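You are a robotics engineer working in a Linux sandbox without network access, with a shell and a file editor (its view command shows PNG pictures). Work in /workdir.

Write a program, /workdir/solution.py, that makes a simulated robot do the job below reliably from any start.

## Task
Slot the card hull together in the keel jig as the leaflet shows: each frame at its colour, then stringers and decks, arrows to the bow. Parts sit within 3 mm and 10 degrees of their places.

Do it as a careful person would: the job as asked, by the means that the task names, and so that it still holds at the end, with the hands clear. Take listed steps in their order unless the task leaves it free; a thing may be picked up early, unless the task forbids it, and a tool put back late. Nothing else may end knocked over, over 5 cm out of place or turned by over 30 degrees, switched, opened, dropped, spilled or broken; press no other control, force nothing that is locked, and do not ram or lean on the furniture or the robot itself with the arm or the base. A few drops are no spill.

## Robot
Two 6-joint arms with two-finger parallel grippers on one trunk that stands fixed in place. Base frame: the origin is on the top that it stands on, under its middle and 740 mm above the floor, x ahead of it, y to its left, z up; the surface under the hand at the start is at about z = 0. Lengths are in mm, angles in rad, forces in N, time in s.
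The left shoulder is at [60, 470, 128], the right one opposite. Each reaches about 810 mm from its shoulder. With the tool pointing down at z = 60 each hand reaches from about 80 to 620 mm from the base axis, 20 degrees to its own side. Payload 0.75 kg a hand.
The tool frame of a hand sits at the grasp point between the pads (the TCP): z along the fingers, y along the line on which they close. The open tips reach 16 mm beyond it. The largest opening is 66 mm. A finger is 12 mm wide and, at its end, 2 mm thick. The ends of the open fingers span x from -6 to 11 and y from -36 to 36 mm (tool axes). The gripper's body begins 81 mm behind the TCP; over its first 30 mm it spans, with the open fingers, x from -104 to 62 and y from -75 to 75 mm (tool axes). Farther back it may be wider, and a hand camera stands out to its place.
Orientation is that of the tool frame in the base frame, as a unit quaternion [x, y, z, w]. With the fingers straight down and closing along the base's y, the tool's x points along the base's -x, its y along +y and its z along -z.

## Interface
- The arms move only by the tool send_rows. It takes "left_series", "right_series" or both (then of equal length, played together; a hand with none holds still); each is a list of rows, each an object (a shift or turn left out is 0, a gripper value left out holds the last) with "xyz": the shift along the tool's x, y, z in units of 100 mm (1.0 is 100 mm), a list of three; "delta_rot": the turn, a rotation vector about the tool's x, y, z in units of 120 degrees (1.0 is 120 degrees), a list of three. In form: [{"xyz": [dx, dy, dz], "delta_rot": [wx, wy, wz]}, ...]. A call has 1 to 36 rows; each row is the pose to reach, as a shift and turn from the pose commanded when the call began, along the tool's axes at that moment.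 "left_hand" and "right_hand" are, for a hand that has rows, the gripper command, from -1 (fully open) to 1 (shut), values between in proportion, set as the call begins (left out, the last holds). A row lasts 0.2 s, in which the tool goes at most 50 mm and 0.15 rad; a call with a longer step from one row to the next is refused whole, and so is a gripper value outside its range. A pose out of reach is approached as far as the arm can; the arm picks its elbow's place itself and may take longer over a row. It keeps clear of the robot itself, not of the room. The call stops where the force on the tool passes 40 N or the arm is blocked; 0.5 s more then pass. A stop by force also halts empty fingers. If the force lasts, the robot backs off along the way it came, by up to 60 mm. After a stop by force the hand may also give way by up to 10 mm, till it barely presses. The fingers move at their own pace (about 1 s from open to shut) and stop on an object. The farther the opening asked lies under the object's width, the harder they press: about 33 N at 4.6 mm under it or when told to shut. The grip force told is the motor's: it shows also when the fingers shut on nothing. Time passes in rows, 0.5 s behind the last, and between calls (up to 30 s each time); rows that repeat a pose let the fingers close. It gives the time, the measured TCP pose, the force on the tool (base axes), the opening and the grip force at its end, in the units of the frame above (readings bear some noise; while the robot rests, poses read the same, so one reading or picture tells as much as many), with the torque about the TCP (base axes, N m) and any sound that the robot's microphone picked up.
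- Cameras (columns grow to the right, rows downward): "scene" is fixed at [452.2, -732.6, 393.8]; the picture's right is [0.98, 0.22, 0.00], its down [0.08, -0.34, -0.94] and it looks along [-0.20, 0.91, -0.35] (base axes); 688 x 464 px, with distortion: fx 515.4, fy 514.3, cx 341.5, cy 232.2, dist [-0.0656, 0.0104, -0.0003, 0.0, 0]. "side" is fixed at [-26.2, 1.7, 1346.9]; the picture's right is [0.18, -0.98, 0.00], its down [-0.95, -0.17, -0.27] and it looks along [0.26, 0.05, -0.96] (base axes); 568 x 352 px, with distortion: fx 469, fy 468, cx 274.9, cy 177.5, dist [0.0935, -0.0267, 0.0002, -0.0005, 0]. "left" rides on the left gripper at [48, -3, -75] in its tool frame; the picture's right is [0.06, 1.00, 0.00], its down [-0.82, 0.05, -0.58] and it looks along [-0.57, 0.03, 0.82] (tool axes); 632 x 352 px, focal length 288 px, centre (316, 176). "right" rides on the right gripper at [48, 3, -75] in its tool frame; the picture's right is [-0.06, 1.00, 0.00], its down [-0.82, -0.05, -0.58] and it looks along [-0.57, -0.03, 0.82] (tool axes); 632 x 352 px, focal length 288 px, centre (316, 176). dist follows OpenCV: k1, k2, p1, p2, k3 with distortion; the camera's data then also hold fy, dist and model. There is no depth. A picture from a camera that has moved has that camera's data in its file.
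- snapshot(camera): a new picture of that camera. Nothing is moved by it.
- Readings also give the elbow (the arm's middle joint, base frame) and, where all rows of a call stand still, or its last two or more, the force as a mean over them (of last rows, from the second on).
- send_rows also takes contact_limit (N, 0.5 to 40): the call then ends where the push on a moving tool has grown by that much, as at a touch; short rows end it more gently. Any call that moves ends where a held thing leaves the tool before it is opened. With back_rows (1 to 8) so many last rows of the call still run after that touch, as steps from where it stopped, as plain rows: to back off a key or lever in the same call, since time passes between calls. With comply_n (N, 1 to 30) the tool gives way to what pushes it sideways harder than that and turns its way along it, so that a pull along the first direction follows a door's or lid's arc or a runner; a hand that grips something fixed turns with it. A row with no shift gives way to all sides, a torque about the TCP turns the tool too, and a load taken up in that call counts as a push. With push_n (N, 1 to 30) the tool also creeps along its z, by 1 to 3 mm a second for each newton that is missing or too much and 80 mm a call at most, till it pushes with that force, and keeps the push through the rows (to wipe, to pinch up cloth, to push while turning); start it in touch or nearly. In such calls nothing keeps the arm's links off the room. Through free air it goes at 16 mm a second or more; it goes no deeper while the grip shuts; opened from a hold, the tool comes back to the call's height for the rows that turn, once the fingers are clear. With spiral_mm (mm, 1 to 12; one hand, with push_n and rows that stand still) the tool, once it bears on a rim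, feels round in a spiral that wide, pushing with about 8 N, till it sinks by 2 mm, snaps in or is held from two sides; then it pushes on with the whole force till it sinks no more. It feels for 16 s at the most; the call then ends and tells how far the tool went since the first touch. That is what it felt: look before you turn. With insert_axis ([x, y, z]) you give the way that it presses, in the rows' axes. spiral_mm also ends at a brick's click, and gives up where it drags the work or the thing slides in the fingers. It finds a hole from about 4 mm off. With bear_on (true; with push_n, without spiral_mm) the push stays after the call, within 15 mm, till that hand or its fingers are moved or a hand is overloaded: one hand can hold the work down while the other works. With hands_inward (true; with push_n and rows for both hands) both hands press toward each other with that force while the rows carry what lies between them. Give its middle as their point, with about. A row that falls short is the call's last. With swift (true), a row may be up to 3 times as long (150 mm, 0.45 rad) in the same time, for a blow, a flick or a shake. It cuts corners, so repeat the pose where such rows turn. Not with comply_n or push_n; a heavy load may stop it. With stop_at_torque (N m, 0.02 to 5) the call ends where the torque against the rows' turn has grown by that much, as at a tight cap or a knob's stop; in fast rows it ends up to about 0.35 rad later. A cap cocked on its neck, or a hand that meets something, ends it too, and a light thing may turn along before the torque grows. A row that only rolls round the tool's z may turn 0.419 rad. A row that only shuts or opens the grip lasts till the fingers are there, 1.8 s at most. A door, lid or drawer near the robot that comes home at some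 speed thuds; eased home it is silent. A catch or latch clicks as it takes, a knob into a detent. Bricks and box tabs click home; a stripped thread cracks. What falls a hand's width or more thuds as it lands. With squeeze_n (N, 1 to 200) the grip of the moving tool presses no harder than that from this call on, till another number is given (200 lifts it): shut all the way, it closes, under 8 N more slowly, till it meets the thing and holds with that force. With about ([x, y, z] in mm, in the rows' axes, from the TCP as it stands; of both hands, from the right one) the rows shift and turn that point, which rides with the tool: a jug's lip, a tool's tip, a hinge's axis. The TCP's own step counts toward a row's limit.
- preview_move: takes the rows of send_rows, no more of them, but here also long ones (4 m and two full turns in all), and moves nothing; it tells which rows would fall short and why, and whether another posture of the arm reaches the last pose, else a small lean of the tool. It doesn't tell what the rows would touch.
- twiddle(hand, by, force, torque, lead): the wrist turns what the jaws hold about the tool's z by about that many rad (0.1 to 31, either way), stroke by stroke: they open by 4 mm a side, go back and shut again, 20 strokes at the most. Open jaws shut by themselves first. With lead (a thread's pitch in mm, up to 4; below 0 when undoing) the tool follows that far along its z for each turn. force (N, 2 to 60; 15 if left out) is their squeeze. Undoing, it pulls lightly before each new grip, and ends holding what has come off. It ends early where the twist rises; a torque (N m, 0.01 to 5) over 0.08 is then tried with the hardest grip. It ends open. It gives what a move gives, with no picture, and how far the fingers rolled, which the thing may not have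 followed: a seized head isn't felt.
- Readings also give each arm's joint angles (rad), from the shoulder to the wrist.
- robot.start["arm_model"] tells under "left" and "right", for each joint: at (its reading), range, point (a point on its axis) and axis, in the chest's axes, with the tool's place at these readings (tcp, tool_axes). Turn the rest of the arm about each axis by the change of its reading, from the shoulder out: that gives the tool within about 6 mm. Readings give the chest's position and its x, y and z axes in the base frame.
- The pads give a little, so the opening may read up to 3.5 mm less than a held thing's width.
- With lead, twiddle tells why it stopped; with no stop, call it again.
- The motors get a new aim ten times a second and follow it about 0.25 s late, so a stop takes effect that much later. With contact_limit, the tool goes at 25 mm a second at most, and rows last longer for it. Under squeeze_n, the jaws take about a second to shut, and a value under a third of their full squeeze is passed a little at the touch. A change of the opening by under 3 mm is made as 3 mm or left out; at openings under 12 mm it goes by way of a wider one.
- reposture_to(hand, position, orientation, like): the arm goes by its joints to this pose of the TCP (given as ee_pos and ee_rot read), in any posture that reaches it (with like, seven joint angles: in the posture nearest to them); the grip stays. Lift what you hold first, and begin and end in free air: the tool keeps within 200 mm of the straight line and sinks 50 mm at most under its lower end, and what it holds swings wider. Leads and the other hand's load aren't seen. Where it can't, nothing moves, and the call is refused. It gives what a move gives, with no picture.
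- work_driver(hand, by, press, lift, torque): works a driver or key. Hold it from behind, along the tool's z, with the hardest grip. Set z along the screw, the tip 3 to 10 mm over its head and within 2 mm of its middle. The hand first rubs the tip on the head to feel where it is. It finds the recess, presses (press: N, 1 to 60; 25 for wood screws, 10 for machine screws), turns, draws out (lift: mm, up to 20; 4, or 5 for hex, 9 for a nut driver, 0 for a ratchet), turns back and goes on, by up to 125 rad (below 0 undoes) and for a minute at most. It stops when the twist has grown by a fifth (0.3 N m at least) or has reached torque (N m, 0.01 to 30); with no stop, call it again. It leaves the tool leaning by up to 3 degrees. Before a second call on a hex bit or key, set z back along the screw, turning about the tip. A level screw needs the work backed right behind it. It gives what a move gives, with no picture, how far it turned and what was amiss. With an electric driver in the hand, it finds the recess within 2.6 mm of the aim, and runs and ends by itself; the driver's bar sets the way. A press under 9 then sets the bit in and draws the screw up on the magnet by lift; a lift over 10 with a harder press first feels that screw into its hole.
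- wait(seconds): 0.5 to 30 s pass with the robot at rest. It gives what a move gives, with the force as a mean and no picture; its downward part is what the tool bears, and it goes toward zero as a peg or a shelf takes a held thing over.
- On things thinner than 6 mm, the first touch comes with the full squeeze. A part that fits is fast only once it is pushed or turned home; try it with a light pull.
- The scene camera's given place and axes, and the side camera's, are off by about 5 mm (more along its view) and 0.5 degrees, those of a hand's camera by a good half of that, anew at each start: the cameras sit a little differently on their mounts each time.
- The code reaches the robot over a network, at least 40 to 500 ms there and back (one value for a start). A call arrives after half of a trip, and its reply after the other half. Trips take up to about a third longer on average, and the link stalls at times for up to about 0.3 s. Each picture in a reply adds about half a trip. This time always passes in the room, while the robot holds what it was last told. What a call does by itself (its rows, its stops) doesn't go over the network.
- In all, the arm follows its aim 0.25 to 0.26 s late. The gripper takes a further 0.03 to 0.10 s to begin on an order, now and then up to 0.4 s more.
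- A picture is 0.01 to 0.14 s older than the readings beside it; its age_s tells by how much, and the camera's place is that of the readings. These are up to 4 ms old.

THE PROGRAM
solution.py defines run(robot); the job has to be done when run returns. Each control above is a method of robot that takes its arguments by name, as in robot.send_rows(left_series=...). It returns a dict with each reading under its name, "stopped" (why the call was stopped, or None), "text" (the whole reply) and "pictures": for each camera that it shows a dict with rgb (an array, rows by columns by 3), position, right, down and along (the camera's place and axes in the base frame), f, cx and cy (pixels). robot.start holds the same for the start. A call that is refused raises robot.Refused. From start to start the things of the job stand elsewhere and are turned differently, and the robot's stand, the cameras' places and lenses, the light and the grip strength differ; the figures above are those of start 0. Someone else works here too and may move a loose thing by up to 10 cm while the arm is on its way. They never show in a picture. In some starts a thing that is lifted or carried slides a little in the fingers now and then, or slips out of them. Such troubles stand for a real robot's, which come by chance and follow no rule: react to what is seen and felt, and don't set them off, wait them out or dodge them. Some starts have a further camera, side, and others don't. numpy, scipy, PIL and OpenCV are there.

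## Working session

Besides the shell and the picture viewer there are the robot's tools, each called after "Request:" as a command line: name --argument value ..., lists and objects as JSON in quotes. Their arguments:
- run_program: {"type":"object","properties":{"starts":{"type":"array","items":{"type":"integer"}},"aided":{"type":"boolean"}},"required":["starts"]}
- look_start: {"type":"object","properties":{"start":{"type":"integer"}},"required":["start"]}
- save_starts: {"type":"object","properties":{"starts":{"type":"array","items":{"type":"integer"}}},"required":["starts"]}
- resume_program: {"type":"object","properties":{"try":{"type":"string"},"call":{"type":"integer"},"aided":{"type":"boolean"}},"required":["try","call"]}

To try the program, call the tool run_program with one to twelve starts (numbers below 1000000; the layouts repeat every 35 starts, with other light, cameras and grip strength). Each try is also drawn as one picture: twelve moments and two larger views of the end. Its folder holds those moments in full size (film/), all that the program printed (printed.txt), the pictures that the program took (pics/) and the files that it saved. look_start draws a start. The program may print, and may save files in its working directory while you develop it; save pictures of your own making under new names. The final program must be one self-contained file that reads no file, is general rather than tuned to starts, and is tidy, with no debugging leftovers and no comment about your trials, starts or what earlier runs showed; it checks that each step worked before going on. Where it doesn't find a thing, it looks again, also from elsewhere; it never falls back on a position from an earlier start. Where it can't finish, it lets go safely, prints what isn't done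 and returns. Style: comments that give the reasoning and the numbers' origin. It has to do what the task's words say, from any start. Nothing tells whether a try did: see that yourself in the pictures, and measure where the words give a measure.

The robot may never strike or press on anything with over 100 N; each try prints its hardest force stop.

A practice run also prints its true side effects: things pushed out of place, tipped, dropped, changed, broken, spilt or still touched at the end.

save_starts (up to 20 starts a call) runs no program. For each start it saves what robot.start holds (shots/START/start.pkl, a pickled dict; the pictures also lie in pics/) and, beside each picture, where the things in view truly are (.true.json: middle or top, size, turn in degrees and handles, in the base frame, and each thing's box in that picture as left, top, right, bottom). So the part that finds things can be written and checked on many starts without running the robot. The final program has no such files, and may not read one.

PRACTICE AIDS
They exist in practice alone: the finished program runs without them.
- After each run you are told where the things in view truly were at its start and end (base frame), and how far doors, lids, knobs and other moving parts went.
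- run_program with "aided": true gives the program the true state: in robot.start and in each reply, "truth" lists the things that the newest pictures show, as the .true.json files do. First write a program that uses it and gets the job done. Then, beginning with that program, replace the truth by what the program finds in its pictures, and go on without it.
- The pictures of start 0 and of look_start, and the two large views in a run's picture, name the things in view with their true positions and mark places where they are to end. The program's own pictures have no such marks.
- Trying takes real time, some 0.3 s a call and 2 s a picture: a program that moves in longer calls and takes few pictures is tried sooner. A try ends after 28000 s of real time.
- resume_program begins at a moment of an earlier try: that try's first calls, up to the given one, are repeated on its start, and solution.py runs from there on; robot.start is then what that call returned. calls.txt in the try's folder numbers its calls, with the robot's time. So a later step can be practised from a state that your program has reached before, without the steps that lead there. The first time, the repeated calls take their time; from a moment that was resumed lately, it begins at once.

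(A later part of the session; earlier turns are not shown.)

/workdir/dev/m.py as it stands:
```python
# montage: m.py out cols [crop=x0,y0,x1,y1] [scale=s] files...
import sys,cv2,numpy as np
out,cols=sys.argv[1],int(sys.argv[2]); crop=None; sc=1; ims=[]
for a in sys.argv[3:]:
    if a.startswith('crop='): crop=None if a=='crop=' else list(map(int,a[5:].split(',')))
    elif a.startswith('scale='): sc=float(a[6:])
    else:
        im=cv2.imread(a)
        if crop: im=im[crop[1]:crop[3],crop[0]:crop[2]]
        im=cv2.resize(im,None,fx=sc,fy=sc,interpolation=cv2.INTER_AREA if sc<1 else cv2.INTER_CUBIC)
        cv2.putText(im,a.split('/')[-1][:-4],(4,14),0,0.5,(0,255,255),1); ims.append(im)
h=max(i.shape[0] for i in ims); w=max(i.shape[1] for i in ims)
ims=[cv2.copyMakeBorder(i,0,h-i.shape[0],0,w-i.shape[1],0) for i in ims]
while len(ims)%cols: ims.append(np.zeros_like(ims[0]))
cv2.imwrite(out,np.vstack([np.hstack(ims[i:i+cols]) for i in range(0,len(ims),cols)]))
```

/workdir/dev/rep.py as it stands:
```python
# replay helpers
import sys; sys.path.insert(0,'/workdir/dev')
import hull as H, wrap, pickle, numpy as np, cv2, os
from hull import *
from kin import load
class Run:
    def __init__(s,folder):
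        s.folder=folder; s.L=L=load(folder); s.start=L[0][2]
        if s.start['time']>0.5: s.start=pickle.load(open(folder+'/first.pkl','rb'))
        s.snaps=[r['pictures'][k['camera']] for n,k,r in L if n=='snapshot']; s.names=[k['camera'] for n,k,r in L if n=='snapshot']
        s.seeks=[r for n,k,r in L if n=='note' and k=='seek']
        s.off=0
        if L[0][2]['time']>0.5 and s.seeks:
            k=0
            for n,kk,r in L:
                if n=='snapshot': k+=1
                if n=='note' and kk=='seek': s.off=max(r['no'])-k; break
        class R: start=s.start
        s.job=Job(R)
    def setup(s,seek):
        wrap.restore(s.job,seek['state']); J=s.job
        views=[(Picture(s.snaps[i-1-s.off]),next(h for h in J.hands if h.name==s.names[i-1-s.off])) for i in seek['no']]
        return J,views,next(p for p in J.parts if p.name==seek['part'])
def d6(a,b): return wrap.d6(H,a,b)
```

```bash
cd /workdir && grep -n "TROUBLE\|!!" runs/013_start32/printed.txt | head -40; cat dev/fr2.py
```

```text
225:   !! send_rows stopped in row 6 (left hand): the force on the tool passed its limit at 40 N (the readings are from after the stop); the commanded pose is now the measured one
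226:TROUBLE the left arm stopped: stopped in row 6 (left hand): the force on the tool passed its limit at 40 N (the readings are from after the stop); the commanded pose is now the measured one
236:   !! send_rows stopped in row 5 (left hand): the force on the tool passed its limit at 40 N (the readings are from after the stop); the commanded pose is now the measured one
237:TROUBLE the left arm stopped: stopped in row 5 (left hand): the force on the tool passed its limit at 40 N (the readings are from after the stop); the commanded pose is now the measured one
247:   !! send_rows stopped in row 5 (left hand): the force on the tool passed its limit at 40 N (the readings are from after the stop); the commanded pose is now the measured one
248:TROUBLE the left arm stopped: stopped in row 5 (left hand): the force on the tool passed its limit at 40 N (the readings are from after the stop); the commanded pose is now the measured one
258:   !! send_rows stopped in row 4 (left hand): the force on the tool passed its limit at 40 N (the readings are from after the stop); the commanded pose is now the measured one
259:TROUBLE the left arm stopped: stopped in row 4 (left hand): the force on the tool passed its limit at 40 N (the readings are from after the stop); the commanded pose is now the measured one
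269:   !! send_rows stopped in row 4 (left hand): the force on the tool passed its limit at 40 N (the readings are from after the stop); the commanded pose is now the measured one
270:TROUBLE the left arm stopped: stopped in row 4 (left hand): the force on the tool passed its limit at 40 N (the readings are from after the stop); the commanded pose is now the measured one
280:   !! send_rows stopped in row 5 (left hand): the force on the tool passed its limit at 40 N (the readings are from after the stop); the commanded pose is now the measured one
281:TROUBLE the left arm stopped: stopped in row 5 (left hand): the force on the tool passed its limit at 40 N (the readings are from after the stop); the commanded pose is now the measured one
291:   !! send_rows stopped in row 4 (left hand): the force on the tool passed its limit at 40 N (the readings are from after the stop); the commanded pose is now the measured one
292:TROUBLE the left arm stopped: stopped in row 4 (left hand): the force on the tool passed its limit at 40 N (the readings are from after the stop); the commanded pose is now the measured one
302:   !! send_rows stopped in row 6 (left hand): the force on the tool passed its limit at 40 N (the readings are from after the stop); the commanded pose is now the measured one
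303:TROUBLE the left arm stopped: stopped in row 6 (left hand): the force on the tool passed its limit at 40 N (the readings are from after the stop); the commanded pose is now the measured one
308:TROUBLE the purple frame cannot be put in its place
312:   !! send_rows stopped in row 3 (left hand): the force on the tool passed its limit at 40 N (the readings are from after the stop); the commanded pose is now the measured one
313:TROUBLE the left arm stopped: stopped in row 3 (left hand): the force on the tool passed its limit at 40 N (the readings are from after the stop); the commanded pose is now the measured one
from rep import *
np.set_printoptions(suppress=True,linewidth=200,precision=2)
out=pickle.load(open('../g/fr.pkl','rb'))
class R: start=pickle.load(open('../shots/0/start.pkl','rb'))
J=Job(R); D=[]
for k,(f,rows) in enumerate(out):
    for r in rows:
        h=J.hands[int(r[0]<0)]; q=r[1:7]; F=r[13:16]
        tool,pl,ax=h.chain.forward(q); w=carry(tool,(0,0,-WRIST))
        tw=np.cross(ax[:3],w-pl[:3])/1000@F
        D.append((k,r[0],*q,*F,norm(F),*tw,norm(w-pl[1]),tool[2,3],-tool[2,2],r[-1]))
D=np.array(D); pickle.dump(D,open('../g/fr2.pkl','wb'))
print(np.percentile(D[:,12:15],[0.2,1,5,25,50,75,95,99,99.8],0))
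for lo in np.arange(.3,1.3,.05):
    a=D[(D[:,4]>=lo)&(D[:,4]<lo+.05)]
    if len(a): print(f'{lo:.2f}',len(a),np.percentile(a[:,11],[50,75,90,97,100]),'stops',a[:,-1].sum(),np.percentile(a[:,12:15],[2,98],0).T.ravel())
for k in range(12):
    for s in (1,-1):
        a=D[(D[:,0]==k)&(D[:,1]==s)]; print(out[k][0][-7:],s,np.percentile(a[:,12:15],[2,98],0).T.ravel(), 'min elbow',a[:,4].min().round(2))
```

```bash
cd /workdir && awk '/FIT_IN.*far stringer/,/FIT_IN.*bow deck/' runs/013_start11/printed.txt | cut -c1-230 | grep -v "^  *[0-9.]* c[0-9]* [lr]" | head -60
```

```text
FIT_IN [c275] far stringer
TAKE [c275] far stringer
PICK [c275] left far stringer  grasp [0. 0. 8.] z [0.0, 0.0, -1.0]
      see 111l 0.71/775 0.1s (0.8 0.1) | far 0.81/99 by [ 0.1  0.3  0.  -0.  -0.   0. ] at [74.1  0.3  5.8] 0.0
      see 112l 0.73/442 0.1s (0.5 0.1) | far 0.80/146 by [-0.1  0.   0.1 -0.   0.1  0. ] at [74.   0.3  5.8] 0.1
      see 113l 0.70/429 0.1s (0.3 0.0)
      see 114r 115l 0.74/342 0.72/591 0.3s (0.9 0.2) (0.9 0.2) | hull [ 0.  -0.3 -0.1 -0.1] | far 0.75/147 0.71/112 by [-0.  -0.9 -0.4  0.   0.   0.1] off [-2.7  0.7 36.9  0.1  0.4 -0.1]
SET_IN [c290] left far stringer
      see 116r 117l 0.74/315 0.70/612 0.2s (0.2 0.0) (0.4 0.1) | hull [ 0.1 -0.3 -0.1 -0.2] | far 0.78/144 0.73/133 by [-0.  -0.6  0.3 -0.1  0.1 -0. ] off [-0.7  1.1 20.4  0.4  0.2  0.1]
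      see 118r 119l 0.75/306 0.70/603 0.2s (0.1 0.0) (0.1 0.1) | hull [-0.1 -0.4 -0.2  0.1] | far 0.78/85 0.75/109 by [ 0.1  0.2 -0.4 -0.1 -0.1 -0. ] off [-0.3  2.1 -0.7 -0.2 -0.5  0. ]
LET_GO [c297] left far stringer keel
      see 120r 121l 0.73/465 0.71/585 0.2s (0.2 0.0) (0.3 0.1) | hull [-0.1 -0.4 -0.2  1.8] | far 0.79/125 0.65/129 by [ 0.5  0.1  0.   0.1 -0.5 -0. ] off [ 0.2  2.2 -0.6 -0.2 -1.   0. ]
FIT_IN [c302] near stringer
TAKE [c302] near stringer
PICK [c303] left near stringer  grasp [ 0. 42.  8.] z [0.0, 0.0, -1.0]
      see 122l 0.74/602 0.1s (0.8 0.1) | near 0.82/113 by [ 0.  0.  0.  0. -0.  0.] at [106.2  -0.    5.8] 0.0
      see 123l 0.72/441 0.1s (0.5 0.0) | near 0.79/169 by [-0.1 -0.1  0.1 -0.   0.1 -0. ] at [106.   -0.1   5.8] 0.0
      see 124l 0.72/342 0.0s (0.2 0.1)
      see 125r 126l 0.71/625 0.72/508 0.3s (0.5 0.1) (0.8 0.1) | hull [-0.2 -0.5 -0.2  2. ] | near 0.76/137 0.76/112 by [ 0.1 -1.4 -0.9 -0.1  0.1  0.1] off [-2.5 -0.7 36.8  0.   0.   0.2]
SET_IN [c317] left near stringer
      see 127r 128l 0.71/623 0.71/503 0.2s (0.1 0.1) (0.1 0.1) | hull [-0.3 -0.6 -0.1  2.2] | near 0.79/135 0.79/111 by [-0.   0.1  0.1 -0.   0.   0. ] off [-1.8  2.  20.4  0.1  0.   0.1]
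      see 129r 130l 0.71/608 0.71/382 0.2s (0.4 0.0) (0.2 0.0) | hull [-0.1 -0.6 -0.2  0. ] | near 0.80/94 0.76/116 by [-0.   0.2  0.7  0.3 -0.1 -0. ] off [-0.3  1.2  0.6  0.4  1.8 -0.3]
LET_GO [c325] left near stringer keel
      see 131r 132l 0.70/614 0.72/550 0.3s (0.0 0.0) (0.4 0.0) | hull [-0.1 -0.6 -0.2  0. ] | near 0.79/114 0.80/127 by [-0.2  0.2 -0.2 -0.1 -0.6  0.1] off [-0.5  1.4  0.5  0.3  1.2 -0.2]
FIT_IN [c330] bow deck
```

```bash
cd /workdir && mkdir -p v && python3 dev/m.py v/a.png 2 scale=.62 runs/013_start11/ov/116_right.jpg runs/013_start11/ov/117_left.jpg runs/013_start11/ov/127_right.jpg runs/013_start11/ov/128_left.jpg
```

```text
(no output)
```

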